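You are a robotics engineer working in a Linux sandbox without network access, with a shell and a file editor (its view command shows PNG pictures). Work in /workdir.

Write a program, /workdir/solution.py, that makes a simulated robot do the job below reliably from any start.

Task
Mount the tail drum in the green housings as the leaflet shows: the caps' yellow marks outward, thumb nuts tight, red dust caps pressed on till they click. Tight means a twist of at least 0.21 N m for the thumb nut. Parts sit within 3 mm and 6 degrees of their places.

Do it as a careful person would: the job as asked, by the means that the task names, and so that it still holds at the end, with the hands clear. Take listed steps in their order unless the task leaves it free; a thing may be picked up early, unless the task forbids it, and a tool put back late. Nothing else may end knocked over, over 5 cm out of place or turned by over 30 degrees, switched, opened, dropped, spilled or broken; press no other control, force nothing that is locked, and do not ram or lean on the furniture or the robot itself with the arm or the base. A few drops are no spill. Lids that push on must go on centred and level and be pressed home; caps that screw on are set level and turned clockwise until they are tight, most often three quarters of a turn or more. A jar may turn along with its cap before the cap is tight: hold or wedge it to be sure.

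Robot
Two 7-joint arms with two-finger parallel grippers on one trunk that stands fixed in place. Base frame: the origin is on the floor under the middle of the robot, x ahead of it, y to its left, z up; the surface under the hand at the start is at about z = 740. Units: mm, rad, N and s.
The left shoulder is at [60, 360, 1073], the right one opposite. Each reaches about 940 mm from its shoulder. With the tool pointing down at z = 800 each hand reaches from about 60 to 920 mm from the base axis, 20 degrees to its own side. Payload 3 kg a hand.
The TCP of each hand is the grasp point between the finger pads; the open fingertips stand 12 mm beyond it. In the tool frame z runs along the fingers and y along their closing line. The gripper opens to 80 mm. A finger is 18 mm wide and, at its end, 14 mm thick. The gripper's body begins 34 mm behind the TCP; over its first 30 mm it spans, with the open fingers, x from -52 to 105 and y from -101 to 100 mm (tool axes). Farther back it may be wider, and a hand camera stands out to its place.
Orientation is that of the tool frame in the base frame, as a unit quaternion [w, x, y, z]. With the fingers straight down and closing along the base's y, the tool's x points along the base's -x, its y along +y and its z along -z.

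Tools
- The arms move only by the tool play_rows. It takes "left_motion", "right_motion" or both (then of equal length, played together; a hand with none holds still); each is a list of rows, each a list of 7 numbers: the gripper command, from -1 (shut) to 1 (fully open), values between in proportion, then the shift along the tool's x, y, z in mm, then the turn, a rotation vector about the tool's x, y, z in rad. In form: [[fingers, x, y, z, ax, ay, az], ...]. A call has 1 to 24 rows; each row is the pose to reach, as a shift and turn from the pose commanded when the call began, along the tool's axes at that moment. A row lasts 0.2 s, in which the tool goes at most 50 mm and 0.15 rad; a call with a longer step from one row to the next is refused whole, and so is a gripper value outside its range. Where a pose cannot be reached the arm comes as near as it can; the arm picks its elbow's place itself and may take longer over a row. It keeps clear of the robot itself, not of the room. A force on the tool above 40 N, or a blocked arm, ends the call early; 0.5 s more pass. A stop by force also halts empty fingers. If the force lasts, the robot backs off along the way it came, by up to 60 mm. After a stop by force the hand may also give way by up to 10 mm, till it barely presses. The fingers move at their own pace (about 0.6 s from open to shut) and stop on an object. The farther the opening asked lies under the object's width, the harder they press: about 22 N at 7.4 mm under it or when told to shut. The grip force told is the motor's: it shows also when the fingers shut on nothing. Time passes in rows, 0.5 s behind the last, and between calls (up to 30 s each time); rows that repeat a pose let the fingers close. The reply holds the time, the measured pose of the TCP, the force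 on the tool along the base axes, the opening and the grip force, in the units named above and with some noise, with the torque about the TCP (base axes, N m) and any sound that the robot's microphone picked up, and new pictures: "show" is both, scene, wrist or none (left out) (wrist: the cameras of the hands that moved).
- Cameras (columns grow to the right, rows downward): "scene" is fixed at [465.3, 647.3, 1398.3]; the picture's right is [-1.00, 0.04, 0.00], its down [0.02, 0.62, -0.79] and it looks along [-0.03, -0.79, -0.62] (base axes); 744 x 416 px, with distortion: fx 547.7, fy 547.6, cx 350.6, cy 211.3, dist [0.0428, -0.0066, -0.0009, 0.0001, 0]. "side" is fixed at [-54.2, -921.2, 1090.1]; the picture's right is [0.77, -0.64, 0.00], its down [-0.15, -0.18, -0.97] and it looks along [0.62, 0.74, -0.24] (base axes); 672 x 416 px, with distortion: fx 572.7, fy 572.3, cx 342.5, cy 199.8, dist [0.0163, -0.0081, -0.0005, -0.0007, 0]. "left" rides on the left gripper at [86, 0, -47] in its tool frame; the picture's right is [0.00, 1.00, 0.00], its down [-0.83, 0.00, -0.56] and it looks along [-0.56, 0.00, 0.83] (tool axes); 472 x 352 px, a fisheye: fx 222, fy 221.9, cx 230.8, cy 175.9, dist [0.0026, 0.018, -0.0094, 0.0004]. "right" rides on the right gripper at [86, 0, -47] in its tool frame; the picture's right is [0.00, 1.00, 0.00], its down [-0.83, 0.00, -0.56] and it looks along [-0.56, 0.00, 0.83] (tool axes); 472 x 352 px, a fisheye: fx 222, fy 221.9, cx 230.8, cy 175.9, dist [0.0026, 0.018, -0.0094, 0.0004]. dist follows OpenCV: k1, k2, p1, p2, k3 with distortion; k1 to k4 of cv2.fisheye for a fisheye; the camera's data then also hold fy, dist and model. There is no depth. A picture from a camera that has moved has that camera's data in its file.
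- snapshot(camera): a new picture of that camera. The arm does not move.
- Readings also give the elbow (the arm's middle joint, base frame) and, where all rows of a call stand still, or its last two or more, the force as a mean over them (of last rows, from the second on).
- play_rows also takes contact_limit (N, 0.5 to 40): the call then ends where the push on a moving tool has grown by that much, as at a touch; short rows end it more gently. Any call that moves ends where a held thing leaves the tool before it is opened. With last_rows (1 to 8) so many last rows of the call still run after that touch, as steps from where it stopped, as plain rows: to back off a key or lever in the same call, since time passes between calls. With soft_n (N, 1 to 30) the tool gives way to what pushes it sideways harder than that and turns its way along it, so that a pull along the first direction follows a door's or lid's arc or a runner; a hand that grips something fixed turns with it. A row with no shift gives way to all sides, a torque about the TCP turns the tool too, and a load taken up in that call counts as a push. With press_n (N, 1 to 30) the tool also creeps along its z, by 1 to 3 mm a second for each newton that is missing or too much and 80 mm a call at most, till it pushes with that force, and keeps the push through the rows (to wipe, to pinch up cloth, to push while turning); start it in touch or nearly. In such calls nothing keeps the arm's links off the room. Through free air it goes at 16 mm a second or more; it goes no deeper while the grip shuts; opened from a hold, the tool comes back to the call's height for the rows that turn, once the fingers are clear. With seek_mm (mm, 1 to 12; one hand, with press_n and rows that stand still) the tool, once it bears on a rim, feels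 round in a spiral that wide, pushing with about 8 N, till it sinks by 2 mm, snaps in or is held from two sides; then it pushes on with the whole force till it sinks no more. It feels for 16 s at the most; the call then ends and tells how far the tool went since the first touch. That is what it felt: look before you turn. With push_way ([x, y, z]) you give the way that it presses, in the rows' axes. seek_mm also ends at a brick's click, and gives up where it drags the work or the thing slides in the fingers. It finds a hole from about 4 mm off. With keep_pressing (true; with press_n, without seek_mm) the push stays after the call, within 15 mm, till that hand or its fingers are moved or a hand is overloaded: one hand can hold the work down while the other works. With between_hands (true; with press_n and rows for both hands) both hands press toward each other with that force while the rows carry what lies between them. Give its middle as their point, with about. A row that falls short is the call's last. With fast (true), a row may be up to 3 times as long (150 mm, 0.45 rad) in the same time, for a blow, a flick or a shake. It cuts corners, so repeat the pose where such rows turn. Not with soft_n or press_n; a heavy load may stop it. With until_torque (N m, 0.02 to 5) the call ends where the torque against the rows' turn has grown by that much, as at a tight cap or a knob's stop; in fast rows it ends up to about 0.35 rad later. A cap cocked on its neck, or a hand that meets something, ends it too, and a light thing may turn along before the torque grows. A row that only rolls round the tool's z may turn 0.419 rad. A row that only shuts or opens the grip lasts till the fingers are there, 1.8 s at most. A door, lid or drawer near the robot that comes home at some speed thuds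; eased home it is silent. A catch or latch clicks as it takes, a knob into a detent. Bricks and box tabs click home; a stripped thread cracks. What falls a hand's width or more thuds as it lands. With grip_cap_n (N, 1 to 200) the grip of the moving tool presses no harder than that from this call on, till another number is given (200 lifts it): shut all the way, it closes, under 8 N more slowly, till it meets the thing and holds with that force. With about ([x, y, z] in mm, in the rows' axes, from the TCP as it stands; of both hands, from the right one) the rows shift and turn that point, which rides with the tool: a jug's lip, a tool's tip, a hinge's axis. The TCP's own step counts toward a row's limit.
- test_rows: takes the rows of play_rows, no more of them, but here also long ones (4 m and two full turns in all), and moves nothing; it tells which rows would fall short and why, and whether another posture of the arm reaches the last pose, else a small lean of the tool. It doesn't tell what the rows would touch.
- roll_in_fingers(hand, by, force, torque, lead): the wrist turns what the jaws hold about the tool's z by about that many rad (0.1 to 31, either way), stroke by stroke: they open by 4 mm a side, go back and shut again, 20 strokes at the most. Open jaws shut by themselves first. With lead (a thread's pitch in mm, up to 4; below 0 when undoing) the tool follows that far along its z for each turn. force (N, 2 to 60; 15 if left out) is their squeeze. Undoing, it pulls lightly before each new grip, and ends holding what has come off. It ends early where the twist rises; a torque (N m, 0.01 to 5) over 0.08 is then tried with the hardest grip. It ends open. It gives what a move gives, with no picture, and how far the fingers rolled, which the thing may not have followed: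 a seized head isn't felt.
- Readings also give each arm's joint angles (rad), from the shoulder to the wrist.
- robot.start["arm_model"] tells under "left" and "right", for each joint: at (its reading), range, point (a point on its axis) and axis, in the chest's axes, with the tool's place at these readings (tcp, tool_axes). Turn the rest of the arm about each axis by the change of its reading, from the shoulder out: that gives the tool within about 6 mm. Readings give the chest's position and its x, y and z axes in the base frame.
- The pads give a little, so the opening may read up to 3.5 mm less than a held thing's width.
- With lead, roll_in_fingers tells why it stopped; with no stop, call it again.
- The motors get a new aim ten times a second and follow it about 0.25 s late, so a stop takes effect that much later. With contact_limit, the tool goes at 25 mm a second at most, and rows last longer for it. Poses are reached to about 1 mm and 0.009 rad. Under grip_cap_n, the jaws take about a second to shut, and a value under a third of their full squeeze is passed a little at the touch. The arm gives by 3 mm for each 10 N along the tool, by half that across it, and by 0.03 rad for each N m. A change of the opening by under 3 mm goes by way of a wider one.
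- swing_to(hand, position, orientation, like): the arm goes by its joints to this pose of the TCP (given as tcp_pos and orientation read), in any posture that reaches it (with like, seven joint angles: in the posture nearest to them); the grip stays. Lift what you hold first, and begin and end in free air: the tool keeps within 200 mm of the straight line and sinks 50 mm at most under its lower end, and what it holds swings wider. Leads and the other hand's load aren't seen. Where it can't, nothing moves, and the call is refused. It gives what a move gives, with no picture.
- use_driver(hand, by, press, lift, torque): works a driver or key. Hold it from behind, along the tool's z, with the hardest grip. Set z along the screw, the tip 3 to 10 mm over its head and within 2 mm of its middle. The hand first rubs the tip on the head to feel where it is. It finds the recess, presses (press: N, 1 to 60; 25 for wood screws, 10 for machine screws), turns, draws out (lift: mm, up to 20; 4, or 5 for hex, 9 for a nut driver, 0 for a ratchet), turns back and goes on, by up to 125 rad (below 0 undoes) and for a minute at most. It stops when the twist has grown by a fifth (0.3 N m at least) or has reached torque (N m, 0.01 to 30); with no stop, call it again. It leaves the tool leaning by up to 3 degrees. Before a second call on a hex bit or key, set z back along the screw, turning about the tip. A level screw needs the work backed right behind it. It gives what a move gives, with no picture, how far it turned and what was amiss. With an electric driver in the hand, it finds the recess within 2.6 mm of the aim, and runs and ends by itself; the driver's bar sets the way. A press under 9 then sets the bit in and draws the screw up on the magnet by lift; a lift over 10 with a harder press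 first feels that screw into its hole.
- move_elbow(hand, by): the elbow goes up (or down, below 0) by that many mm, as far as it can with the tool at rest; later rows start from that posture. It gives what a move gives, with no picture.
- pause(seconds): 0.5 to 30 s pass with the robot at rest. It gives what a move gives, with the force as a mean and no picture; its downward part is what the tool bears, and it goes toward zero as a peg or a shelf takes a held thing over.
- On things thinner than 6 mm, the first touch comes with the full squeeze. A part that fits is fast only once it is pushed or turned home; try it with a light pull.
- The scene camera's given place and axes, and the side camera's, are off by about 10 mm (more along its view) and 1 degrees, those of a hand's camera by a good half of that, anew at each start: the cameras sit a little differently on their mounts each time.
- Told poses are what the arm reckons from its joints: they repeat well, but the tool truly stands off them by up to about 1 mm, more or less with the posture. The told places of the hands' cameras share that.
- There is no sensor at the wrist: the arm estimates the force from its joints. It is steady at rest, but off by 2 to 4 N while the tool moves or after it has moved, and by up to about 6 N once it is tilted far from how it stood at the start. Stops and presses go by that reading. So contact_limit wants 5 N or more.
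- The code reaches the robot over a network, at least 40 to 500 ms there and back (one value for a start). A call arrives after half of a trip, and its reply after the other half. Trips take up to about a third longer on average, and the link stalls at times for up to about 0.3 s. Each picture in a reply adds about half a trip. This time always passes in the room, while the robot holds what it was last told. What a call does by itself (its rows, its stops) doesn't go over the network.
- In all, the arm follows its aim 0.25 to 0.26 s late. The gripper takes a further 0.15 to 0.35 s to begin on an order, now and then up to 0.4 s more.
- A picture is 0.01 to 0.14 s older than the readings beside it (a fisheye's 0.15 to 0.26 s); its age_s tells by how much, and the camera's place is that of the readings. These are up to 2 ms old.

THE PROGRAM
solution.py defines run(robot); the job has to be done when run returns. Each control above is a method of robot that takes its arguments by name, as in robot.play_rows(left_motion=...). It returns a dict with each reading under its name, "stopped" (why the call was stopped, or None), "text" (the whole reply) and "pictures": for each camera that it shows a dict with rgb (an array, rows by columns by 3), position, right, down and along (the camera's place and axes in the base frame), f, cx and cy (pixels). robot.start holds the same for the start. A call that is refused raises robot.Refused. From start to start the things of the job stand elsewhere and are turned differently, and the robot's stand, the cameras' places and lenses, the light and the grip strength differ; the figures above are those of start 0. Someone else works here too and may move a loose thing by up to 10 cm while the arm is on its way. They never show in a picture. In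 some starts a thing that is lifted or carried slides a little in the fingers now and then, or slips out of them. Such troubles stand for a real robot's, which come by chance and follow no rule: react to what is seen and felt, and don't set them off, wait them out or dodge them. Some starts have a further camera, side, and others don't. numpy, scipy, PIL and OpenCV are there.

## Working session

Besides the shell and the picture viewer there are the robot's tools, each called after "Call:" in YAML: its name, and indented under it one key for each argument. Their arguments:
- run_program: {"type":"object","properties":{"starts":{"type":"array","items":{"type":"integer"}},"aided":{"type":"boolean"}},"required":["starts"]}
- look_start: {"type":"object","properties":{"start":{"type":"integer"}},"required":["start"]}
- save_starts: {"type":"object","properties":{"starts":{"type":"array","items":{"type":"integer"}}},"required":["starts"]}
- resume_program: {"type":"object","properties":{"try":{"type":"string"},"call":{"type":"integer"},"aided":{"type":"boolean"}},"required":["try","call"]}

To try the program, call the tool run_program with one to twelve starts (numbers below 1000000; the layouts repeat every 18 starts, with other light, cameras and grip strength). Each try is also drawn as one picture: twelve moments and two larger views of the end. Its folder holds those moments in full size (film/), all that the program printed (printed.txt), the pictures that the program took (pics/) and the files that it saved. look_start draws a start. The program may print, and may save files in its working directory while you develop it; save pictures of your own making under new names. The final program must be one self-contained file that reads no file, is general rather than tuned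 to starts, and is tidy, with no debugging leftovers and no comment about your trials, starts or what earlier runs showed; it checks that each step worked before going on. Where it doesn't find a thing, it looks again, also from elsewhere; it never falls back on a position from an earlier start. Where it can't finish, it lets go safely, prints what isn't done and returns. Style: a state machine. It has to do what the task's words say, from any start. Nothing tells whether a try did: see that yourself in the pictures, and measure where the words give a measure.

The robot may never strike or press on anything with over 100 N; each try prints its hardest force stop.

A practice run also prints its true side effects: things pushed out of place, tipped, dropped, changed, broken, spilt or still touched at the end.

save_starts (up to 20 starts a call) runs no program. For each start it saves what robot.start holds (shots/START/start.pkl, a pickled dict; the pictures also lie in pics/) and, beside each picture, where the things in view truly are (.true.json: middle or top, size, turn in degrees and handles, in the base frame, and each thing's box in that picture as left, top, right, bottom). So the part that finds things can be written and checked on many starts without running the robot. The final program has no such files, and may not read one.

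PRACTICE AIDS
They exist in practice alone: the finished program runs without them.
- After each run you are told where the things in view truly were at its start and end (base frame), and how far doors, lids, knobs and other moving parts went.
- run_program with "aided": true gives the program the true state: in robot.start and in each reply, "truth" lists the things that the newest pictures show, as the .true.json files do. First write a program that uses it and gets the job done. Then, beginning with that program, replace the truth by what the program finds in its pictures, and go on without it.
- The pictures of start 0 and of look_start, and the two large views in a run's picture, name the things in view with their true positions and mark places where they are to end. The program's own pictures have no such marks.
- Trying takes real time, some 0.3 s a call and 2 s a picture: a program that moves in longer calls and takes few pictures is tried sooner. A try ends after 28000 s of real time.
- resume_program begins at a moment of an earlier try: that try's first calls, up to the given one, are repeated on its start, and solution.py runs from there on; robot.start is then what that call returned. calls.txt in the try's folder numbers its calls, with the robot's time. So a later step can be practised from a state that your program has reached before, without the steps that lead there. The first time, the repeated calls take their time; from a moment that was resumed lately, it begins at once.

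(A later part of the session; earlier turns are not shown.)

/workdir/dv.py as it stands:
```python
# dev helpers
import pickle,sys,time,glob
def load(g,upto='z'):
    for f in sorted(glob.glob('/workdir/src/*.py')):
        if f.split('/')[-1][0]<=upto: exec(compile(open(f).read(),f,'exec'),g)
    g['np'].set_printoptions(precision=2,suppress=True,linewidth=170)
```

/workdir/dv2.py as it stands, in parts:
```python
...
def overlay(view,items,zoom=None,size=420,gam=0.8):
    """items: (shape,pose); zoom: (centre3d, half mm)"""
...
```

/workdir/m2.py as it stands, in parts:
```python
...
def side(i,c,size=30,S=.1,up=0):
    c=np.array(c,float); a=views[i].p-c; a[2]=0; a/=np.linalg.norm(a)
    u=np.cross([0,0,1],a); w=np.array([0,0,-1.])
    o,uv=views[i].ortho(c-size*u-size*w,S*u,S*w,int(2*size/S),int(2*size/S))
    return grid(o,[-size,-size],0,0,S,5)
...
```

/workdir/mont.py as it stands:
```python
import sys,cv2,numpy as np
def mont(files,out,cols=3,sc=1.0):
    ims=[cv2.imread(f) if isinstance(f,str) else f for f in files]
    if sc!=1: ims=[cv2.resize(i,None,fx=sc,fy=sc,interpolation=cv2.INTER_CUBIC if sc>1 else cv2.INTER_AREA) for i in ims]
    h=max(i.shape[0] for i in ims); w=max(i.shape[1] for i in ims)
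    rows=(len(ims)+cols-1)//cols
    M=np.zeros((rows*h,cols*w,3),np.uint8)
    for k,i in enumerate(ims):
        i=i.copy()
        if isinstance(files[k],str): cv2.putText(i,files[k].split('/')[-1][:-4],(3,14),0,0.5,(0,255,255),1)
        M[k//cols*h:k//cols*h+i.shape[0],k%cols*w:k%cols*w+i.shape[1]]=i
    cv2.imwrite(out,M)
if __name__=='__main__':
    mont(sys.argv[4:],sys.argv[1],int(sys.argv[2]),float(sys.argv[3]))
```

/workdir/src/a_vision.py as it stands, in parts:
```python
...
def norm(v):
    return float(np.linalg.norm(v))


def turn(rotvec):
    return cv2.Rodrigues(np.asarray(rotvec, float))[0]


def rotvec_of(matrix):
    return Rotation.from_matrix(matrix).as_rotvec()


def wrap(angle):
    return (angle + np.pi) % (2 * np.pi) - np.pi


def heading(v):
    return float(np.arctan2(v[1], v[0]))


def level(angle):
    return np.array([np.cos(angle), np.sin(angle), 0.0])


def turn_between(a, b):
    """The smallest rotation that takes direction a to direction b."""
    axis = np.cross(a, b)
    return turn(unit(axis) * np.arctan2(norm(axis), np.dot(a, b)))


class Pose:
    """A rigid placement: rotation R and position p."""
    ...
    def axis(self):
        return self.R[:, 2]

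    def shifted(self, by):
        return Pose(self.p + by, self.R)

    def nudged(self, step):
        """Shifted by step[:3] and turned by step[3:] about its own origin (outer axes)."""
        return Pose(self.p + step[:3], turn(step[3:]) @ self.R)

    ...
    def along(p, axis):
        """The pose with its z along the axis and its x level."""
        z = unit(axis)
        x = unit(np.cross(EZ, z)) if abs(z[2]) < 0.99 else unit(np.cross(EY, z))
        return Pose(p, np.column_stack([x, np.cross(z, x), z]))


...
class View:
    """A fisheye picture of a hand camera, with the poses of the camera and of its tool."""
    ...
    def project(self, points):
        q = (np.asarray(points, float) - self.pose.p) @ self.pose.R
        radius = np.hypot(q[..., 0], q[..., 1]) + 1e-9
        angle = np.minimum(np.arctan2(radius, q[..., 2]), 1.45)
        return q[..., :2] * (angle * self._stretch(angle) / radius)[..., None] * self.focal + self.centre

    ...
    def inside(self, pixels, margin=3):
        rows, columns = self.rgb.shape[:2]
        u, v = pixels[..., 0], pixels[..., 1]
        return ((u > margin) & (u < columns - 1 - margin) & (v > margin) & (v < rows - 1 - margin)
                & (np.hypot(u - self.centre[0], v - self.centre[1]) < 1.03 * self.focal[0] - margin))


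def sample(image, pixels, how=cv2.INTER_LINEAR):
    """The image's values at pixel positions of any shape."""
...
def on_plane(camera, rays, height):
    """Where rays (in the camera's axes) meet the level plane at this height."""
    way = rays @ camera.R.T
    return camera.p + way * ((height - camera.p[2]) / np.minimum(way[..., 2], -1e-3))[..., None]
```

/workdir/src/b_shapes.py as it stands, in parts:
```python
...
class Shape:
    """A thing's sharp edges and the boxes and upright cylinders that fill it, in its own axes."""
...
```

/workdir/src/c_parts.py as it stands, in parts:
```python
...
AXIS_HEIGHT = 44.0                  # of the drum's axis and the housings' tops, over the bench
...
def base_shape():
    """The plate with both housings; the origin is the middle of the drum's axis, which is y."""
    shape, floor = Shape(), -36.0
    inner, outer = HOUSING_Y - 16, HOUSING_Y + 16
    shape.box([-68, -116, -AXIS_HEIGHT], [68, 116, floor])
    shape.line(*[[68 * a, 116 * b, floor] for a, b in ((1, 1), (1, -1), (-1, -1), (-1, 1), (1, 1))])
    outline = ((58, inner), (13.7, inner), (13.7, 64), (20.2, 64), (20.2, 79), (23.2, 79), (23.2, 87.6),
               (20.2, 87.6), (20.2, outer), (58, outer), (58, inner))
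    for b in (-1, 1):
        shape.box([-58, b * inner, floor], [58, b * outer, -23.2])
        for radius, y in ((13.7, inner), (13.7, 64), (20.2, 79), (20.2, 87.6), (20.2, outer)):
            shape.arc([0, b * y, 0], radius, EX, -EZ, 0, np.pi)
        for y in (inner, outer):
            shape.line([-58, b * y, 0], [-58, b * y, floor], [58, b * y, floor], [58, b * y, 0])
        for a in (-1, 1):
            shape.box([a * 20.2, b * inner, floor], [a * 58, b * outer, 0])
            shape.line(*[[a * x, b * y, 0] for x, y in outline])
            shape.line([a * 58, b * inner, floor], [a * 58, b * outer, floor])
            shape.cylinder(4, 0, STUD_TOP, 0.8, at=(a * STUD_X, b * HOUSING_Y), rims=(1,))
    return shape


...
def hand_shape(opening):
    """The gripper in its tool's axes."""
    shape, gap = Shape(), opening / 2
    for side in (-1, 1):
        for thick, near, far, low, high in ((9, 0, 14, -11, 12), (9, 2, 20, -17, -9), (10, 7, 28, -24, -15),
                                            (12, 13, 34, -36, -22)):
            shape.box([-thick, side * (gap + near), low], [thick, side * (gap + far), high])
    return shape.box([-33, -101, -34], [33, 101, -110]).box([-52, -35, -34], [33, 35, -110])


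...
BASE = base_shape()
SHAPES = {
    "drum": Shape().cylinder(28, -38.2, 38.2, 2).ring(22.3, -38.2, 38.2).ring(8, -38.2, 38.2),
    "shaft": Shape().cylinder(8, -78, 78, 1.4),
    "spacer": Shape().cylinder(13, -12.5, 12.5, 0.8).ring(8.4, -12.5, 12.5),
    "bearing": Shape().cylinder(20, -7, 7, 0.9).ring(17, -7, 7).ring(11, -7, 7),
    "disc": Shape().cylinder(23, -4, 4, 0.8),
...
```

View /workdir/v/a.png

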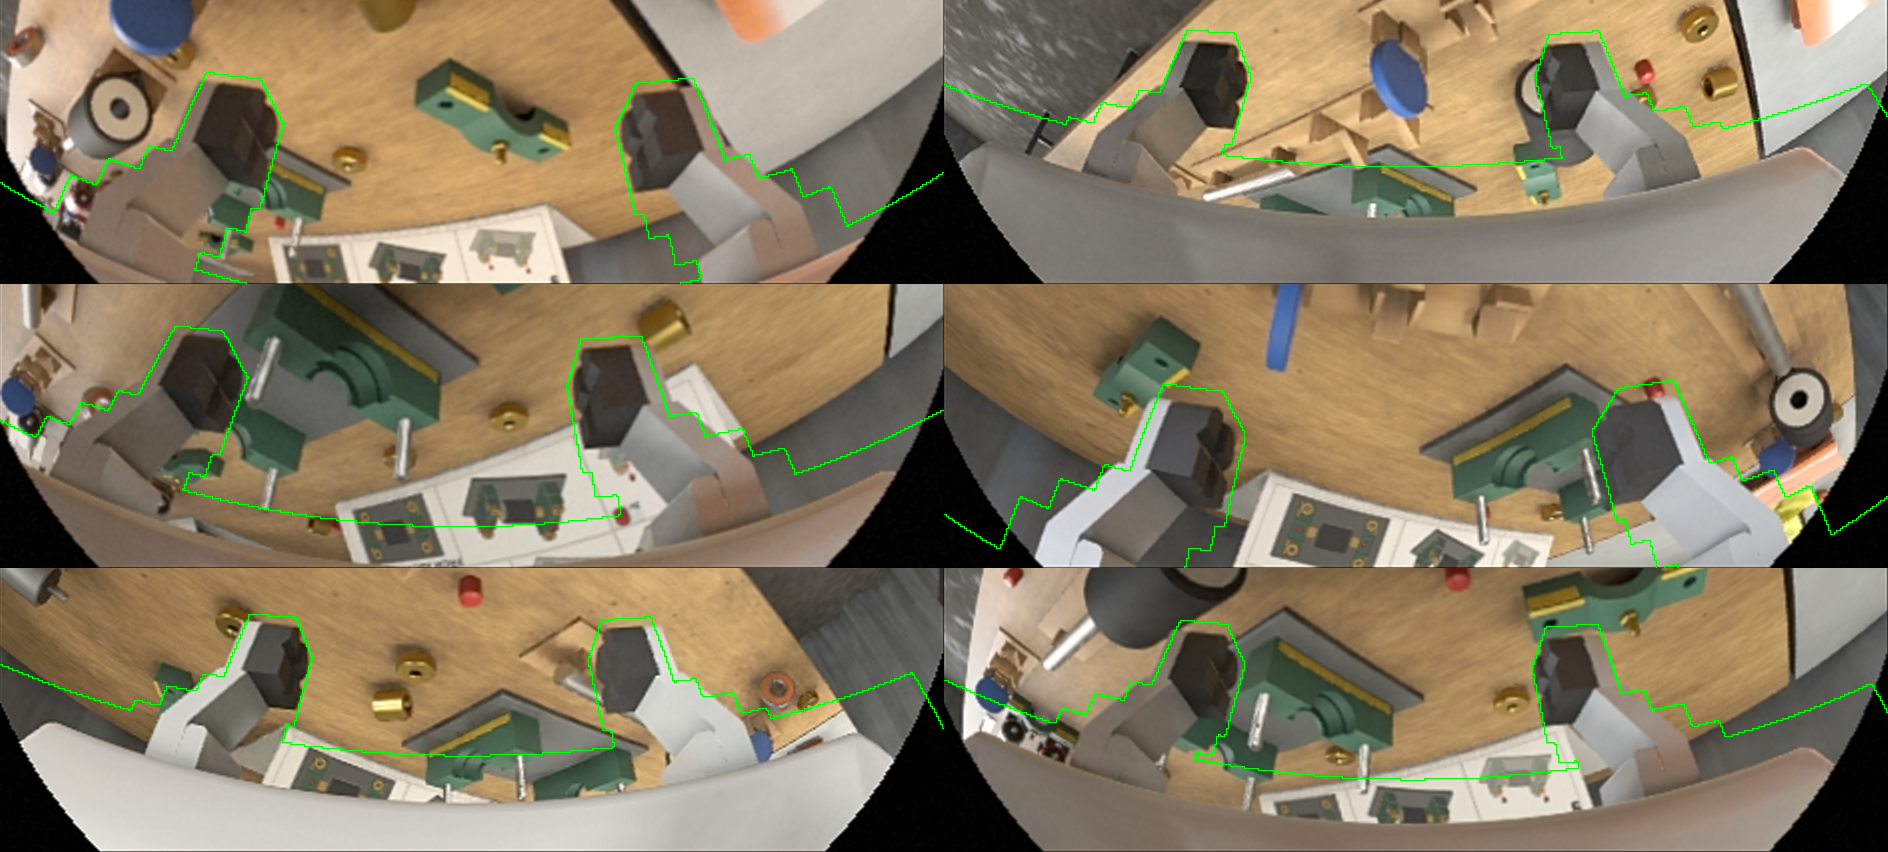

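```bash
cd /workdir && python - <<'EOF'
s=open('src/c_parts.py').read()
s=s.replace("Shape(), -36.0","Shape(), -38.0").replace("[-68, -116, -AXIS_HEIGHT], [68, 116, floor]","[-70, -115, -AXIS_HEIGHT], [70, 115, floor]").replace("[68 * a, 116 * b, floor]","[70 * a, 115 * b, floor]")
s=s.replace("(9, 0, 14, -11, 12), (9, 2, 20, -17, -9), (10, 7, 28, -24, -15),\n                                            (12, 13, 34, -36, -22))","(9, 0, 14, -10, 12), (9, 3, 19, -17, -9), (10, 8, 26, -25, -16),\n                                            (12, 14, 32, -36, -24))")
open('src/c_parts.py','w').write(s)
EOF
cat > src/d_calib.py <<'EOF'


# ---------------------------------------------------------------- how a camera really sits

GRAIN_CELL = 0.7


def wood_grain(view, grid):
    """The bench's fine pattern as seen from above, and where the view shows bare wood."""
    pixels = view.project(grid)
    rgb = sample(view.rgb, pixels, cv2.INTER_CUBIC).clip(0) + 1
    grey, soft = rgb.sum(2), cv2.GaussianBlur(rgb, (0, 0), 2)
    fine = cv2.GaussianBlur(grey, (0, 0), 1.0) / cv2.GaussianBlur(grey, (0, 0), 4) - 1
    red, yellow = soft[..., 0] / soft[..., 1], soft[..., 1] / soft[..., 2]
    bare = (red > 1.05) & (red < 1.8) & (yellow > 1.2) & (yellow < 2.6) & (np.abs(fine) < 0.08)
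    bare &= view.inside(pixels) & (np.linalg.norm(grid - view.pose.p, axis=-1) < 280)
    bare = cv2.erode(bare.astype(np.uint8), np.ones((7, 7)))
    return fine * bare, bare


def match_peak(scores):
    """The place of a clear peak in a map of scores, from the map's middle, or None."""
    _, top, _, (x, y) = cv2.minMaxLoc(scores)
    if top < 0.55 or min(x, y) == 0 or max(x, y) == len(scores) - 1:
        return None
    s = scores[y - 1:y + 2, x - 1:x + 2]
    mixed = (s[0, 0] + s[2, 2] - s[0, 2] - s[2, 0]) / 4
    curvature = [[s[1, 0] + s[1, 2] - 2 * top, mixed], [mixed, s[0, 1] + s[2, 1] - 2 * top]]
    fine = np.linalg.lstsq(curvature, [(s[1, 0] - s[1, 2]) / 2, (s[0, 1] - s[2, 1]) / 2], rcond=None)[0]
    return None if np.abs(fine).max() > 1 else np.array([x, y]) - len(scores) // 2 + fine


def grain_tracks(views, centre, reach):
    """Patches of wood that several views show: lists of (view number, ray)."""
    cells, half = 520, 16
    steps = (np.arange(cells) - cells / 2) * GRAIN_CELL
    grid = np.stack([*np.meshgrid(centre[0] + steps, centre[1] + steps), np.full((cells, cells), BENCH)], -1)
    grains, bares = zip(*[wood_grain(view, grid) for view in views])
    whole = [cv2.boxFilter(bare.astype(np.float32), -1, (2 * half + 1,) * 2) > 0.97 for bare in bares]
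    wide, tracks = half + reach, []
    for y, x in itertools.product(range(wide + 1, cells - wide - 1, 22), repeat=2):
        seeing = sorted((k for k in range(len(views)) if whole[k][y, x]),
                        key=lambda k: norm(views[k].pose.p - grid[y, x]))
        spots = [(k, grid[y, x]) for k in seeing[:1]]
        for k in seeing[1:]:
            patch = grains[seeing[0]][y - half:y + half + 1, x - half:x + half + 1]
            around = grains[k][y - wide:y + wide + 1, x - wide:x + wide + 1]
            shift = match_peak(cv2.matchTemplate(around, patch, cv2.TM_CCOEFF_NORMED))
            if shift is not None:
                spots.append((k, grid[y, x] + GRAIN_CELL * np.append(shift, 0)))
        if len(spots) > 1:
            tracks.append([(k, views[k].rays(views[k].project(spot))) for k, spot in spots])
    return tracks


def mount_error(views, centre):
    """The camera's true pose in its told one, from how the wood moves between views, or None."""
    scale, guess = np.repeat([1, 0.01], 3), np.zeros(6)
    for reach, jitter in ((30, False), (8, False), (4, True)):
        tracks = grain_tracks(views, centre, reach)
        if len(tracks) < 25:
            return None
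        track = np.array([n for n, spots in enumerate(tracks) for _ in spots])
        source = np.array([k for spots in tracks for k, _ in spots])
        rays = np.array([ray for spots in tracks for _, ray in spots])

        def misfit(x):
            spots, nearness = np.zeros((len(rays), 2)), np.zeros((len(rays), 1))
            for k, view in enumerate(views):
                camera = view.told @ Pose().nudged(x[:6] * scale)
                if jitter:
                    camera = camera.nudged(x[6 * k + 6:6 * k + 12] * scale)
                hits = on_plane(camera, rays[source == k], BENCH)
                spots[source == k] = hits[:, :2]
                nearness[source == k] = 200 / np.linalg.norm(hits - camera.p, axis=1, keepdims=True)
            means = np.stack([np.bincount(track, column) for column in spots.T], 1) / np.bincount(track)[:, None]
            return np.concatenate([((spots - means[track]) * nearness / (0.15 if jitter else 0.4)).ravel(),
                                   x[:6] / np.repeat([8, 1.5], 3),
                                   (x[6:].reshape(-1, 6) / np.repeat([0.3, 0.15], 3)).ravel()])

        start = np.concatenate([guess, np.zeros(6 * len(views) * jitter)])
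        best = least_squares(misfit, start, loss="cauchy" if jitter else "soft_l1", f_scale=1.5, max_nfev=30)
        guess = best.x[:6]
        error = Pose().nudged(guess * scale)
        for view in views:
            view.pose = view.told @ error
    well_seen = np.sum(np.bincount(source) >= 10) >= 4
    return error if well_seen and np.median(np.abs(best.fun[:2 * len(rays)])) < 1.5 else None
EOF
cat > src/f_arm.py <<'EOF'


# ---------------------------------------------------------------- the arms

DOWN = np.diag([-1.0, 1.0, -1.0])
CRUISE = BENCH + 170        # height of the tool between places


class Trouble(Exception):
    """A step did not work out."""


def down(yaw, pitch=0.0, roll=0.0):
    """A tool pointing down; with no yaw its camera is on the robot's side."""
    return turn(yaw * EZ) @ turn(pitch * EY) @ turn(roll * EX) @ DOWN


def between(start, goal, step=45.0, angle=0.14):
    """Poses on the straight way to the goal, one for each row."""
    shift, spin = goal.p - start.p, rotvec_of(goal.R @ start.R.T)
    count = int(max(norm(shift) / step, norm(spin) / angle)) + 1
    return [start.nudged(np.concatenate([shift, spin]) * k / count) for k in range(1, count + 1)]


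class Link:
    """The line to the robot, and its latest reply."""

    def __init__(self, robot):
        self.robot, self.reply = robot, robot.start

    def call(self, control, **arguments):
        try:
            self.reply = getattr(self.robot, control)(**arguments)
        except self.robot.Refused as refusal:
            raise Trouble(f"the robot refused a move: {refusal}") from None
        return self.reply

    def play(self, paths, look=False, **options):
        """Takes each arm through its poses, together; gives the arms' views at the end if asked."""
        count = max(map(len, paths.values())) + 2 * look
        paths = {arm: path + path[-1:] * (count - len(path)) for arm, path in paths.items()}
        origins = {arm: arm.pose for arm in paths}
        for first in range(0, count, 24):
            motions = {f"{arm.side}_motion": arm.rows(origins[arm], path[first:first + 24])
                       for arm, path in paths.items()}
            show = {"show": "wrist"} if look and first + 24 >= count else {}
            self.call("play_rows", **motions, **show, **options)
            if self.reply["stopped"]:
                break
            origins = {arm: path[first:first + 24][-1] for arm, path in paths.items()}
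        return [arm.look() for arm in paths] if look else None


class Arm:
    """One arm with its gripper and camera."""

    def __init__(self, link, side):
        self.link, self.side = link, side
        self.sign = 1 if side == "left" else -1
        chest = Pose(link.reply["chest position"], np.array(link.reply["chest axes"]).T)
        self.shoulder = chest([60, 360 * self.sign, 0])
        self.grip = 1.0
        self.mounts, self.camera_error = [], Pose()
        self.sighting = None, None

    def reading(self, name):
        return self.link.reply[f"{self.side}_{name}"]

    @property
    def told(self):
        return Pose(self.reading("tcp_pos"), Rotation.from_quat(np.roll(self.reading("orientation"), -1)).as_matrix())

    @property
    def pose(self):
        """The tool's pose; a picture's camera pose tells it more steadily than the joints do."""
        reply, view = self.sighting
        return view.tool if reply is self.link.reply else self.told

    @property
    def width(self):
        return self.reading("gripper_width")

    @property
    def mount(self):
        """The camera's told pose in the tool's axes."""
        turns = Rotation.from_matrix([mount.R for mount in self.mounts])
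        return Pose(np.mean([mount.p for mount in self.mounts], 0), turns.mean().as_matrix())

    def look(self):
        """The view from where the hand is now."""
        reply = self.link.reply
        if self.sighting[0] is not reply:
            pictures = reply.get("pictures") or {}
            if self.side not in pictures:
                pictures = self.link.robot.snapshot(camera=self.side)["pictures"]
            view = View(pictures[self.side])
            if len(self.mounts) < 24:
                self.mounts.append(self.told.inv @ view.told)
            view.pose, view.tool = view.told @ self.camera_error, view.told @ self.mount.inv
            view.screens = [(hand_shape(self.width), view.tool)]
            self.sighting = reply, view
        return self.sighting[1]

    def rows(self, origin, poses):
        steps = [origin.inv @ pose for pose in poses]
        return [[float(x) for x in (self.grip, *step.p, *rotvec_of(step.R))] for step in steps]

    def spare_yaw(self, tool):
        """The tool's yaw, counted from the middle of the range that the wrist has at this place."""
        return wrap(heading(-tool.R[:, 0]) - heading(tool.p - self.shoulder) + self.sign * 45 * DEG)

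    def way(self, start, goal, step=45.0):
        """Poses on a straight line to the goal, turning the way round that the wrist allows."""
        yaws = [heading(-tool.R[:, 0]) for tool in (start, goal)]
        swing = (self.spare_yaw(goal) - self.spare_yaw(start)
                 + wrap(heading(goal.p - self.shoulder) - heading(start.p - self.shoulder)))
        first, last = (turn(-yaw * EZ) @ tool.R for yaw, tool in zip(yaws, (start, goal)))
        lean = rotvec_of(last @ first.T)
        count = int(max(norm(goal.p - start.p) / step, (abs(swing) + norm(lean)) / 0.14)) + 1
        return [Pose(start.p + (goal.p - start.p) * share, turn((yaws[0] + swing * share) * EZ) @ turn(lean * share) @ first)
                for share in np.arange(1, count + 1) / count]

    def route(self, goal, height=CRUISE, step=45.0):
        """Poses that go up to a safe height, across and down to the goal."""
        start = self.pose
        rise = start.shifted(EZ * max(0, height - start.p[2]))
        above = goal.shifted(EZ * max(0, height - goal.p[2]))
        path = between(start, rise, step) if height > start.p[2] + 2 else []
        path += self.way(path[-1] if path else start, above, step)
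        return path + (between(above, goal, step) if height > goal.p[2] else [])

    def play(self, path, look=False, **options):
        views = self.link.play({self: path}, look, **options)
        return views[0] if look else None

    def move(self, goal, step=45.0, look=False, **options):
        return self.play(between(self.pose, goal, step), look, **options)

    def travel(self, goal, height=CRUISE, look=False, step=45.0):
        return self.play(self.route(goal, height, step), look)

    def set_opening(self, opening):
        self.grip = float(np.clip(opening / 40 - 1, -1, 1))

    def fingers(self, opening, look=False):
        """Opens or shuts the fingers with the tool at rest."""
        self.set_opening(opening)
        return self.play([self.pose] * 2, look)
EOF
cat > build.py <<'EOF'
import glob,sys
# build.py [extra dev files...]  -> solution.py ; 'final' leaves the dev hooks out
args=sys.argv[1:]
upto='z'
if args and len(args[0])==1: upto=args.pop(0)
s=''.join(open(f).read() for f in sorted(glob.glob('/workdir/src/*.py')) if f.split('/')[-1][0]<=upto)
for a in args: s+='\n\n'+open(a).read()
open('/workdir/solution.py','w').write(s); compile(s,'solution.py','exec'); print(len(s.splitlines()),'lines')
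EOF
cat > hook.py <<'EOF'
# ---- development hooks
import pickle, time, traceback
np.set_printoptions(precision=2,suppress=True,linewidth=170)
LOG={'views':[],'notes':[],'calls':0}
def pz(p): return (p.p.copy(),p.R.copy())
_look=Arm.look
def look(self):
    new=self.sighting[0] is not self.link.reply
    v=_look(self)
    if new:
        v.n=len(LOG['views'])
        LOG['views'].append(dict(side=self.side,call=LOG['calls'],jpg=cv2.imencode('.png',v.rgb.astype(np.uint8))[1],told=pz(v.told),pose=pz(v.pose),tool=pz(v.tool),width=self.width,focal=v.focal,centre=v.centre,dist=v.dist))
    return v
Arm.look=look
_call=Link.call
def call(self,control,**a):
    r=_call(self,control,**a); LOG['calls']+=1
    extra=[l for l in r['text'].split('\n') if l and not l.startswith(('left_','right_','time_s','chest','left joints','right joints','pictures'))]
    if r['stopped'] or extra: print('   [%d t%.0f]'%(LOG['calls'],r['time_s']),control,r['stopped'] or '',[e[:200] for e in extra if not r['stopped'] or r['stopped'] not in e])
    return r
Link.call=call
_fit=fit
def fit(shape,guess,views,*a,**k):
    f=_fit(shape,guess,views,*a,**k)
    name=[n for n,s in SHAPES.items() if s is shape] or ['base' if shape is BASE else '?']
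    if LOG.get('on',True): LOG['notes'].append((name[0],[getattr(v,'n',-1) for v in views],pz(guess),pz(f.pose),f.support,f.count))
    return f
def save(): pickle.dump(LOG,open('log.pkl','wb'))
EOF
cat > exp0.py <<'EOF'
def truth_of(link,name,near=None):
    T=[t for t in LOG['truth'] if t['name']==name]
    t=min(T,key=lambda t:norm(np.array(t['centre'][:2])-near)) if near is not None else T[0]
    return Pose.along(t['centre'],level(t['yaw']*DEG))
def calibrate(link,arms,x=450,y=260):
    views={a:[] for a in arms}
    for yaw,pitch,z in ((50,0,145),(0,20,160),(-40,0,130),(-90,-15,160),(-130,0,145),(-170,15,135)):
        for a,v in zip(arms,link.play({a:a.route(Pose([x,a.sign*y,BENCH+z],down(a.sign*yaw*DEG,pitch*DEG)),0) for a in arms},look=True)): views[a].append(v)
    for a in arms:
        a.camera_error=mount_error(views[a],[x,a.sign*y]); print(a.side,a.camera_error.p,a.mount.p)
def pick(arm,kind,guess,width,toward,lift=0):
    ax=guess.axis*np.sign(guess.axis@toward); yaw=heading(-ax)
    arm.set_opening(min(80,width+24))
    R=down(yaw)
    v1=arm.travel(Pose(guess.p+[0,0,85]-25*R[:,0],R),look=True)
    f=fit(SHAPES[kind],guess,[v1],[3,3,.1,.1,.1,4])
    v2=arm.move(Pose(f.pose.p+[0,0,width/2+18],R),look=True)
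    f=fit(SHAPES[kind],f.pose,[v1,v2],[3,3,.1,.1,.1,4])
    ax=f.pose.axis*np.sign(f.pose.axis@toward)
    arm.move(Pose(f.pose.p+[0,0,lift],down(heading(-ax))),step=20,contact_limit=12)
    t0=arm.pose
    v=arm.fingers(0,look=True)
    held=v.tool.inv@f.pose
    print('pick',kind,f.pose.p,'%.2f'%f.support,'w',arm.width,'held',held.p,held.axis)
    held=Pose.along([held.p[0],0,held.p[2]],[1,0,held.axis[2]/held.axis[0]])
    v=arm.move(arm.pose.shifted([0,0,60]),step=20,look=True)
    return inhand(arm,kind,held,v)
def inhand(arm,kind,held,v,screens=()):
    f=fit(SHAPES[kind],v.tool@held,[v],[1,.5,1,.1,2,.5],v.tool.R,screens)
    h=v.tool.inv@f.pose; print('   in hand',arm.side,kind,h.p,h.axis/DEG,'%.2f'%f.support,f.count)
    return h
EOF
cat > exp1.py <<'EOF'
def main(robot):
    link=Link(robot); L,R=arms=Arm(link,'left'),Arm(link,'right')
    LOG['truth']=robot.start['truth']
    link.play({a:a.route(Pose([450,a.sign*260,950],DOWN),0) for a in arms})
    calibrate(link,arms)
    R.travel(Pose([400,-380,1000],DOWN))
    drum=pick(L,'drum',truth_of(link,'tail drum'),56,EY,2)
    L.travel(Pose([450,250,1000],DOWN))
    shaft=pick(R,'shaft',truth_of(link,'drum shaft'),16,EY,2)
    C=np.array([480,0,1020.])
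    R.travel(Pose([350,-200,1020],down(np.pi)),height=950)
    vl=L.travel(Pose(C,down(0,0,-90*DEG)),look=True)
    print('L',L.pose.p,L.reading('joint angles'),L.reading('elbow'),L.reading('ft_force'))
    drum=inhand(L,'drum',drum,vl)
    vr=R.travel(Pose([350,-100,1020],down(np.pi,0,-90*DEG)),look=True)
    print('R',R.pose.p,R.pose.R[:,2],R.reading('joint angles'),R.reading('elbow'),R.reading('ft_force'))
    shaft=inhand(R,'shaft',shaft,vr)
    for x in (-125,-80,-50,-30,0,50):
        for y in (0,):
            st=R.pose.inv@Pose(C+[x,y,0],R.pose.R)
            print(x,y,robot.test_rows(right_motion=[[-1,*map(float,st.p),0,0,0]])['text'][:300])
    def aim(gap):
        D=L.pose@drum; ax=D.axis*np.sign(D.axis[0]); S=R.pose@shaft; sa=S.axis*np.sign(S.axis[0])
        Q=turn_between(sa,ax)
        return Pose(D.p-ax*(38+78+gap)+Q@(R.pose.p-S.p),Q@R.pose.R),ax
    for k in range(2):
        vr=R.move(aim(8)[0],step=25,look=True); vl=L.look()
        drum=inhand(L,'drum',drum,vl); shaft=inhand(R,'shaft',shaft,vr)
        S=R.pose@shaft; D=L.pose@drum
        f=fit(SHAPES['shaft'],S,[vl],[2,2,2,.1,.5,.5]); print('shaft by L-R',f.pose.p-S.p,f.support,f.count)
        f2=fit(SHAPES['drum'],D,[vr],[2,2,2,.1,.5,.5]); print('drum by R-L',f2.pose.p-D.p,f2.support,f2.count,'err',aim(8)[0].p-R.pose.p)
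    goal,ax=aim(-55)
    off=(f.pose.p-S.p); off[0]=0
    R.move(aim(4)[0].shifted(-off))
    print('F',R.reading('ft_force'),L.reading('ft_force'))
    vr=R.move(R.pose.shifted(ax*59),step=3,look=True,contact_limit=12); vl=L.look()
    print('F',R.reading('ft_force'),L.reading('ft_force'),R.pose.p)
    drum=inhand(L,'drum',drum,vl); shaft=inhand(R,'shaft',shaft,vr)
    R.fingers(40,look=True); L.look(); print('F',R.reading('ft_force'),L.reading('ft_force'))
    R.move(R.pose@Pose([0,0,-80]),look=True); vl=L.look()
    drum=inhand(L,'drum',drum,vl)
    robot.snapshot(camera='scene'); robot.snapshot(camera='side')
    S=D
    for p in (10,14,18,22,26,30):
        vl=L.move(Pose(C,down(0,-p*DEG,-90*DEG)),look=True); print(p,L.pose.R[:,0],L.reading('ft_force'))
def run(robot):
    try: main(robot)
    except Exception: traceback.print_exc(file=__import__('sys').stdout)
    save()
EOF
python build.py hook.py exp0.py exp1.py
```

```text
741 lines
```

Call:
run_program:
  starts: [0]
  aided: true

```text
start 0: the program ran to its end; ended at 106 s after 49 calls; force stops 0; side effects: tail drum is still touched; picture: runs/007_start0/film.png
truly, at the start (base frame, mm): tail drum middle [415.0, -58.0, 786.0], turned -93.0 degrees; drum shaft middle [408.0, -218.0, 768.0], turned -93.0 degrees; brass spacer middle [476.0, 193.0, 753.0], turned -19.0 degrees; ball bearing middle [320.0, -119.0, 760.0], turned 147.0 degrees; end disc middle [396.0, 107.0, 780.0], turned -85.0 degrees; housing cap middle [602.0, 172.0, 763.0], turned 97.0 degrees; brass spacer middle [603.0, -478.0, 753.0], turned 124.0 degrees; ball bearing middle [497.0, -475.0, 760.0], turned -78.0 degrees; end disc middle [383.0, -445.0, 780.0], turned -77.0 degrees; housing cap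 middle [700.0, -442.0, 763.0], turned 166.0 degrees; dust cap middle [326.0, 173.0, 748.0], turned 107.0 degrees; thumb nut middle [426.0, 36.0, 747.0], turned -176.0 degrees; thumb nut middle [588.0, 34.0, 747.0], turned -27.0 degrees; dust cap middle [669.0, -208.0, 748.0], turned -77.0 degrees; thumb nut middle [556.0, -302.0, 747.0], turned -168.0 degrees; thumb nut middle [490.0, -380.0, 747.0], turned 74.0 degrees
truly, at the end (base frame, mm): tail drum middle [480.0, -1.0, 1019.0], turned 0.0 degrees; drum shaft middle [424.0, -1.0, 986.0], turned 180.0 degrees; brass spacer middle [476.0, 193.0, 753.0], turned -19.0 degrees; ball bearing middle [320.0, -119.0, 760.0], turned 147.0 degrees; end disc middle [396.0, 107.0, 780.0], turned -85.0 degrees; housing cap middle [602.0, 172.0, 763.0], turned 97.0 degrees; brass spacer middle [603.0, -478.0, 753.0], turned 124.0 degrees; ball bearing middle [497.0, -475.0, 760.0], turned -78.0 degrees; end disc middle [383.0, -445.0, 780.0], turned -77.0 degrees; housing cap middle [700.0, -442.0, 763.0], turned 166.0 degrees; dust cap middle [326.0, 173.0, 748.0], turned 107.0 degrees; thumb nut middle [426.0, 36.0, 747.0], turned -176.0 degrees; thumb nut middle [588.0, 34.0, 747.0], turned -27.0 degrees; dust cap middle [669.0, -208.0, 748.0], turned -77.0 degrees; thumb nut middle [556.0, -302.0, 747.0], turned -168.0 degrees; thumb nut middle [490.0, -380.0, 747.0], turned 74.0 degrees
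left [ 2.63 -1.11  7.62] [ 85.98   0.05 -47.51]
right [ 0.12 -0.12  2.61] [ 85.56   0.06 -47.99]
pick drum [415.67 -58.27 786.06] 0.55 w 55.8 held [ 0.26 -0.42  1.99] [-1.  0.  0.]
   in hand left drum [1.17 0.23 0.39] [57.3   0.12  0.  ] 0.69 268
pick shaft [ 409.15 -215.72  768.  ] 0.51 w 15.5 held [ 0.12 -0.24  1.97] [-1.  0.  0.]
   in hand right shaft [ 1.52  0.58 -1.39] [57.29 -0.1  -0.34] 0.74 207
L [ 480.3     0.98 1020.46] [0.688, 0.152, -0.307, 2.428, 1.923, 1.405, -1.019] [173.1, 300.2, 1373.0] [-1.2, 2.9, -3.6]
   in hand left drum [1.25 0.19 0.38] [57.3   0.21 -0.03] 0.70 268
R [ 350.35  -97.97 1020.82] [0. 1. 0.] [1.545, -1.634, -1.901, 3.018, -0.461, 0.141, -3.014] [129.9, -676.0, 1027.1] [-0.3, 0.7, -3.5]
   in hand right shaft [ 1.32  0.37 -1.6 ] [57.3   0.05  0.05] 0.61 207
-125 0 every row is in reach
-80 0 every row is in reach
-50 0 every row is in reach
-30 0 every row is in reach
0 0 every row is in reach
50 0 every row is in reach
   in hand left drum [1.19 0.15 0.36] [57.3   0.22 -0.04] 0.61 268
   in hand right shaft [ 1.38  0.3  -1.59] [57.3   0.06  0.2 ] 0.65 207
shaft by L-R [-3.95  2.23 -0.95] 0.6515525913746631 68
drum by R-L [-0.02 -0.43  0.23] 0.2334908545000392 167 err [1.1  0.17 0.76]
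   in hand left drum [1.18 0.15 0.32] [57.3   0.27 -0.06] 0.60 269
   in hand right shaft [ 1.42  0.23 -1.48] [57.3   0.08  0.22] 0.63 208
shaft by L-R [-3.67  3.08 -1.12] 0.6655519891527762 70
drum by R-L [-0.21 -0.02 -0.32] 0.12938913680120834 179 err [-0.65  0.6  -0.51]
F [-1.7, -0.3, -4.7] [-1.9, 2.5, -2.9]
F [0.5, 0.1, -3.1] [-1.4, 1.1, -3.4] [ 416.47   -0.71 1021.44]
   in hand left drum [1.06 0.11 0.31] [57.3   0.18  0.  ] 0.52 268
   in hand right shaft [ 1.54  0.15 -1.4 ] [57.3   0.14 -0.05] 0.12 209
F [0.8, 0.3, -0.3] [-2.3, 1.9, -5.2]
   in hand left drum [1.13 0.13 0.25] [57.3   0.15 -0.01] 0.58 268
10 [-0.98 -0.   -0.17] [-2.6, 2.0, -4.7]
14 [-0.97 -0.   -0.24] [-1.8, 1.7, -4.5]
18 [-0.95 -0.   -0.31] [-2.8, 1.6, -5.7]
22 [-0.93 -0.   -0.37] [-4.1, 2.3, -4.6]
26 [-0.9   0.01 -0.44] [-1.9, 2.4, -5.8]
30 [-0.86 -0.   -0.5 ] [-2.2, 1.7, -4.6]
```

```bash
cd /workdir && cat >> dv2.py <<'EOF'
def loadrun(d):
    d=d if '/' in d else glob.glob('/workdir/runs/'+d)[-1]
    L=pickle.load(open(d+'/log.pkl','rb')); V=[]
    for n,l in enumerate(L['views']):
        v=View.__new__(View); v.rgb=cv2.imdecode(l['jpg'],1).astype(np.float32); v.n=n; v.side=l['side']; v.call=l['call']; v.width=l['width']
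        v.told,v.pose,v.tool=Pose(*l['told']),Pose(*l['pose']),Pose(*l['tool']); v.focal,v.centre,v.dist=l['focal'],l['centre'],l['dist']
        v.screens=[(hand_shape(l['width']),v.tool)]; V.append(v)
    return L,V
def shape_of(n): return BASE if n=='base' else SHAPES.get(n)
def show(d,idx,cols=3,size=460,zoom=None):
    L,V=loadrun(d); ims=[]
    for i in idx:
        i%=len(V)
        N=[n for n in L['notes'] if i in n[1] and shape_of(n[0])]
        last={}
        for n in N: last[n[0],tuple((n[3][0]/15).round())]=n
        items=[(shape_of(n[0]),Pose(*n[3])) for n in last.values()]
        im=overlay(V[i],items,(items[-1][1].p,zoom) if zoom and items else None,size)
        cv2.putText(im,f'{i} {V[i].side[0]} c{V[i].call} '+' '.join('%s %.2f'%(n[0],n[4]) for n in last.values()),(3,14),0,0.45,(0,255,255),1); ims.append(im)
    mont(ims,'/workdir/v/a.png',cols)
EOF
cat > sh.py <<'EOF'
from dv import *; load(globals()); exec(open('/workdir/dv2.py').read())
a=sys.argv
if len(a)==2:
    L,V=loadrun(a[1]); print(' '.join('%d%s%d:%s'%(v.n,v.side[0],v.call,'+'.join(sorted({n[0][:4] for n in L['notes'] if v.n in n[1]}))) for v in V))
else: show(a[1],eval(a[2]),int(a[3]) if len(a)>3 else 3,int(a[4]) if len(a)>4 else 460,float(a[5]) if len(a)>5 else None)
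EOF
python sh.py 007_start0; python sh.py 007_start0 "[15,17,19,24,25,27]"
```

```text
0l2: 1r2: 2l3: 3r3: 4l4: 5r4: 6l5: 7r5: 8l6: 9r6: 10l7: 11r7: 12l10:drum 13l11:drum 14l13: 15l14:drum 16r16:shaf 17r17:shaf 18r19: 19r20:shaf 20l23:drum 21r24:shaf 22r25:drum+shaf 23l25:drum+shaf 24r26:drum+shaf 25l26:drum+shaf 26r28:shaf 27l28:drum 28r29: 29l29: 30r30: 31l30:drum 32l31: 33l32: 34l33: 35l34: 36l35: 37l36:
```

View /workdir/v/a.png

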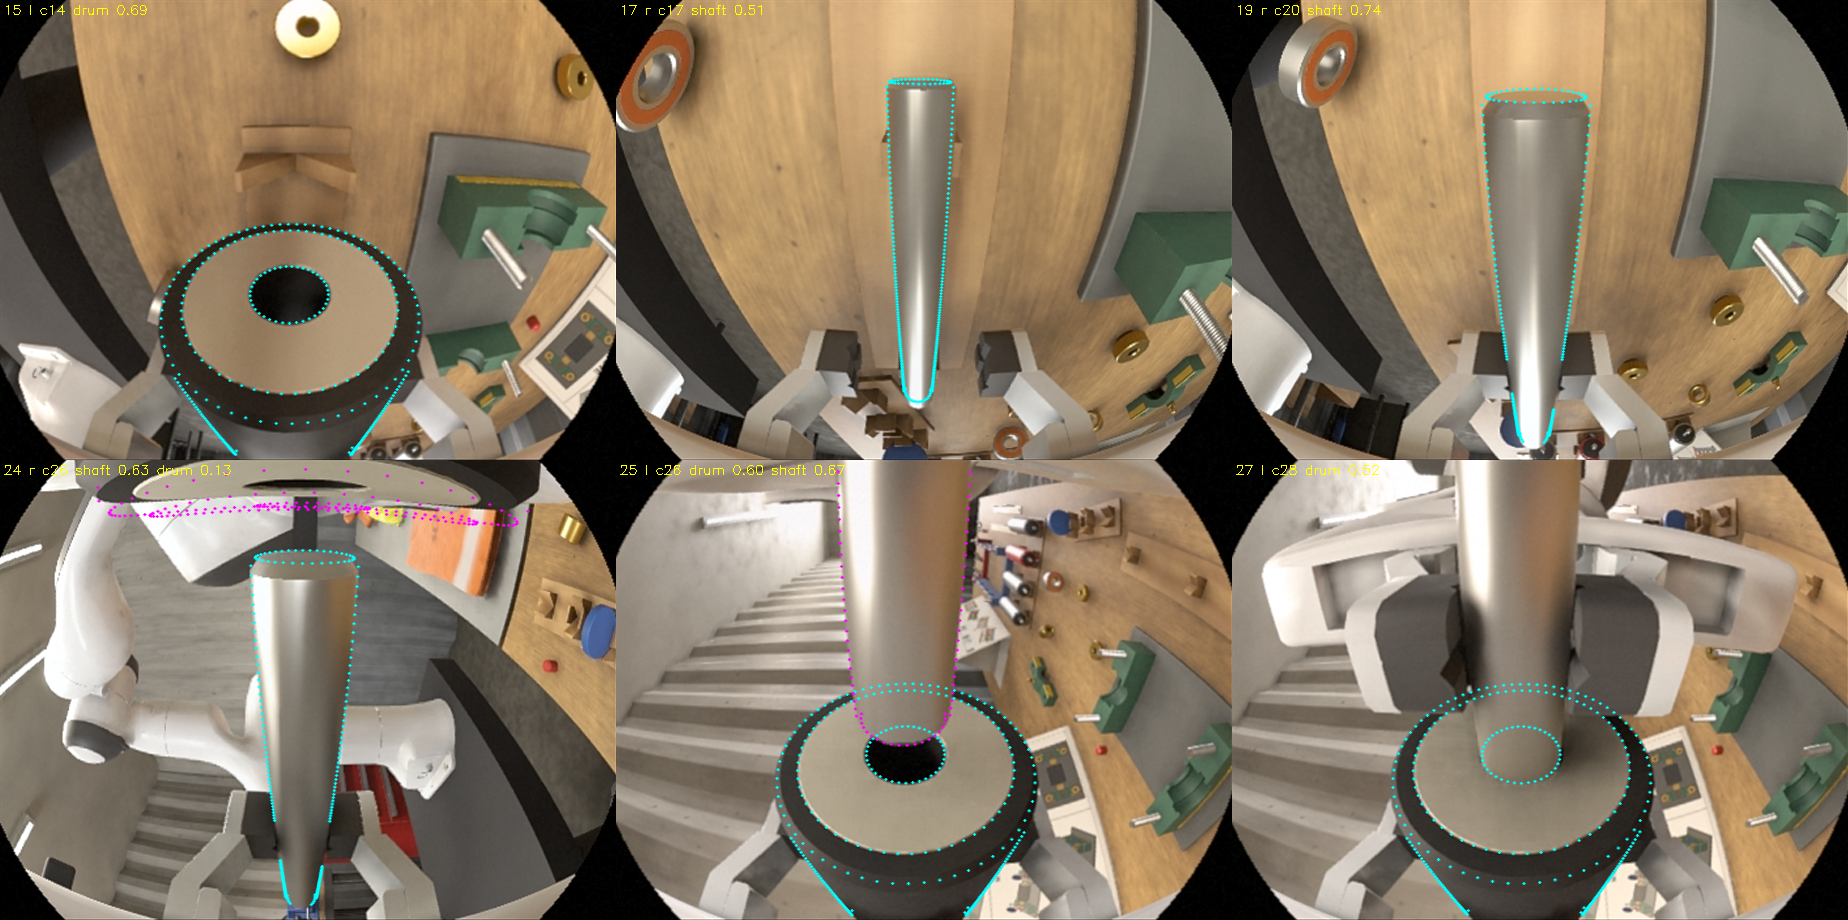

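```bash
cd /workdir && python - <<'EOF'
s=open('exp0.py').read()
a=s.index("    for yaw,pitch,z in"); b=s.index("    for a in arms:\n        a.camera_error")
s=s[:a]+'''    for yaw,pitch,dx,dy in ((50,18,50,-45),(50,0,-50,45),(-20,15,-35,-60),(-20,0,35,60),(-95,18,-65,0),(-95,0,65,0),(-165,15,0,65),(-165,0,0,-65)):
        for a,v in zip(arms,link.play({a:a.route(Pose([x+dx,a.sign*(y+dy),BENCH+135],down(a.sign*yaw*DEG,pitch*DEG)),0) for a in arms},look=True)): views[a].append(v)
'''+s[b:]
open('exp0.py','w').write(s)
EOF
cat > exp2.py <<'EOF'
def main(robot):
    link=Link(robot); L,R=arms=Arm(link,'left'),Arm(link,'right')
    link.play({a:a.route(Pose([450,a.sign*260,950],DOWN),0) for a in arms})
    calibrate(link,arms,430,250)
    for w in (80,30):
        for a in arms: a.set_opening(w)
        link.play({a:[Pose([450,a.sign*250,875],down(a.sign*-165*DEG))]*0+a.route(Pose([430,a.sign*185,875],down(a.sign*-165*DEG)),0)*3 for a in arms},look=True)
def run(robot):
    try: main(robot)
    except Exception: traceback.print_exc(file=__import__('sys').stdout)
    save()
EOF
python build.py hook.py exp0.py exp2.py
```

```text
703 lines
```

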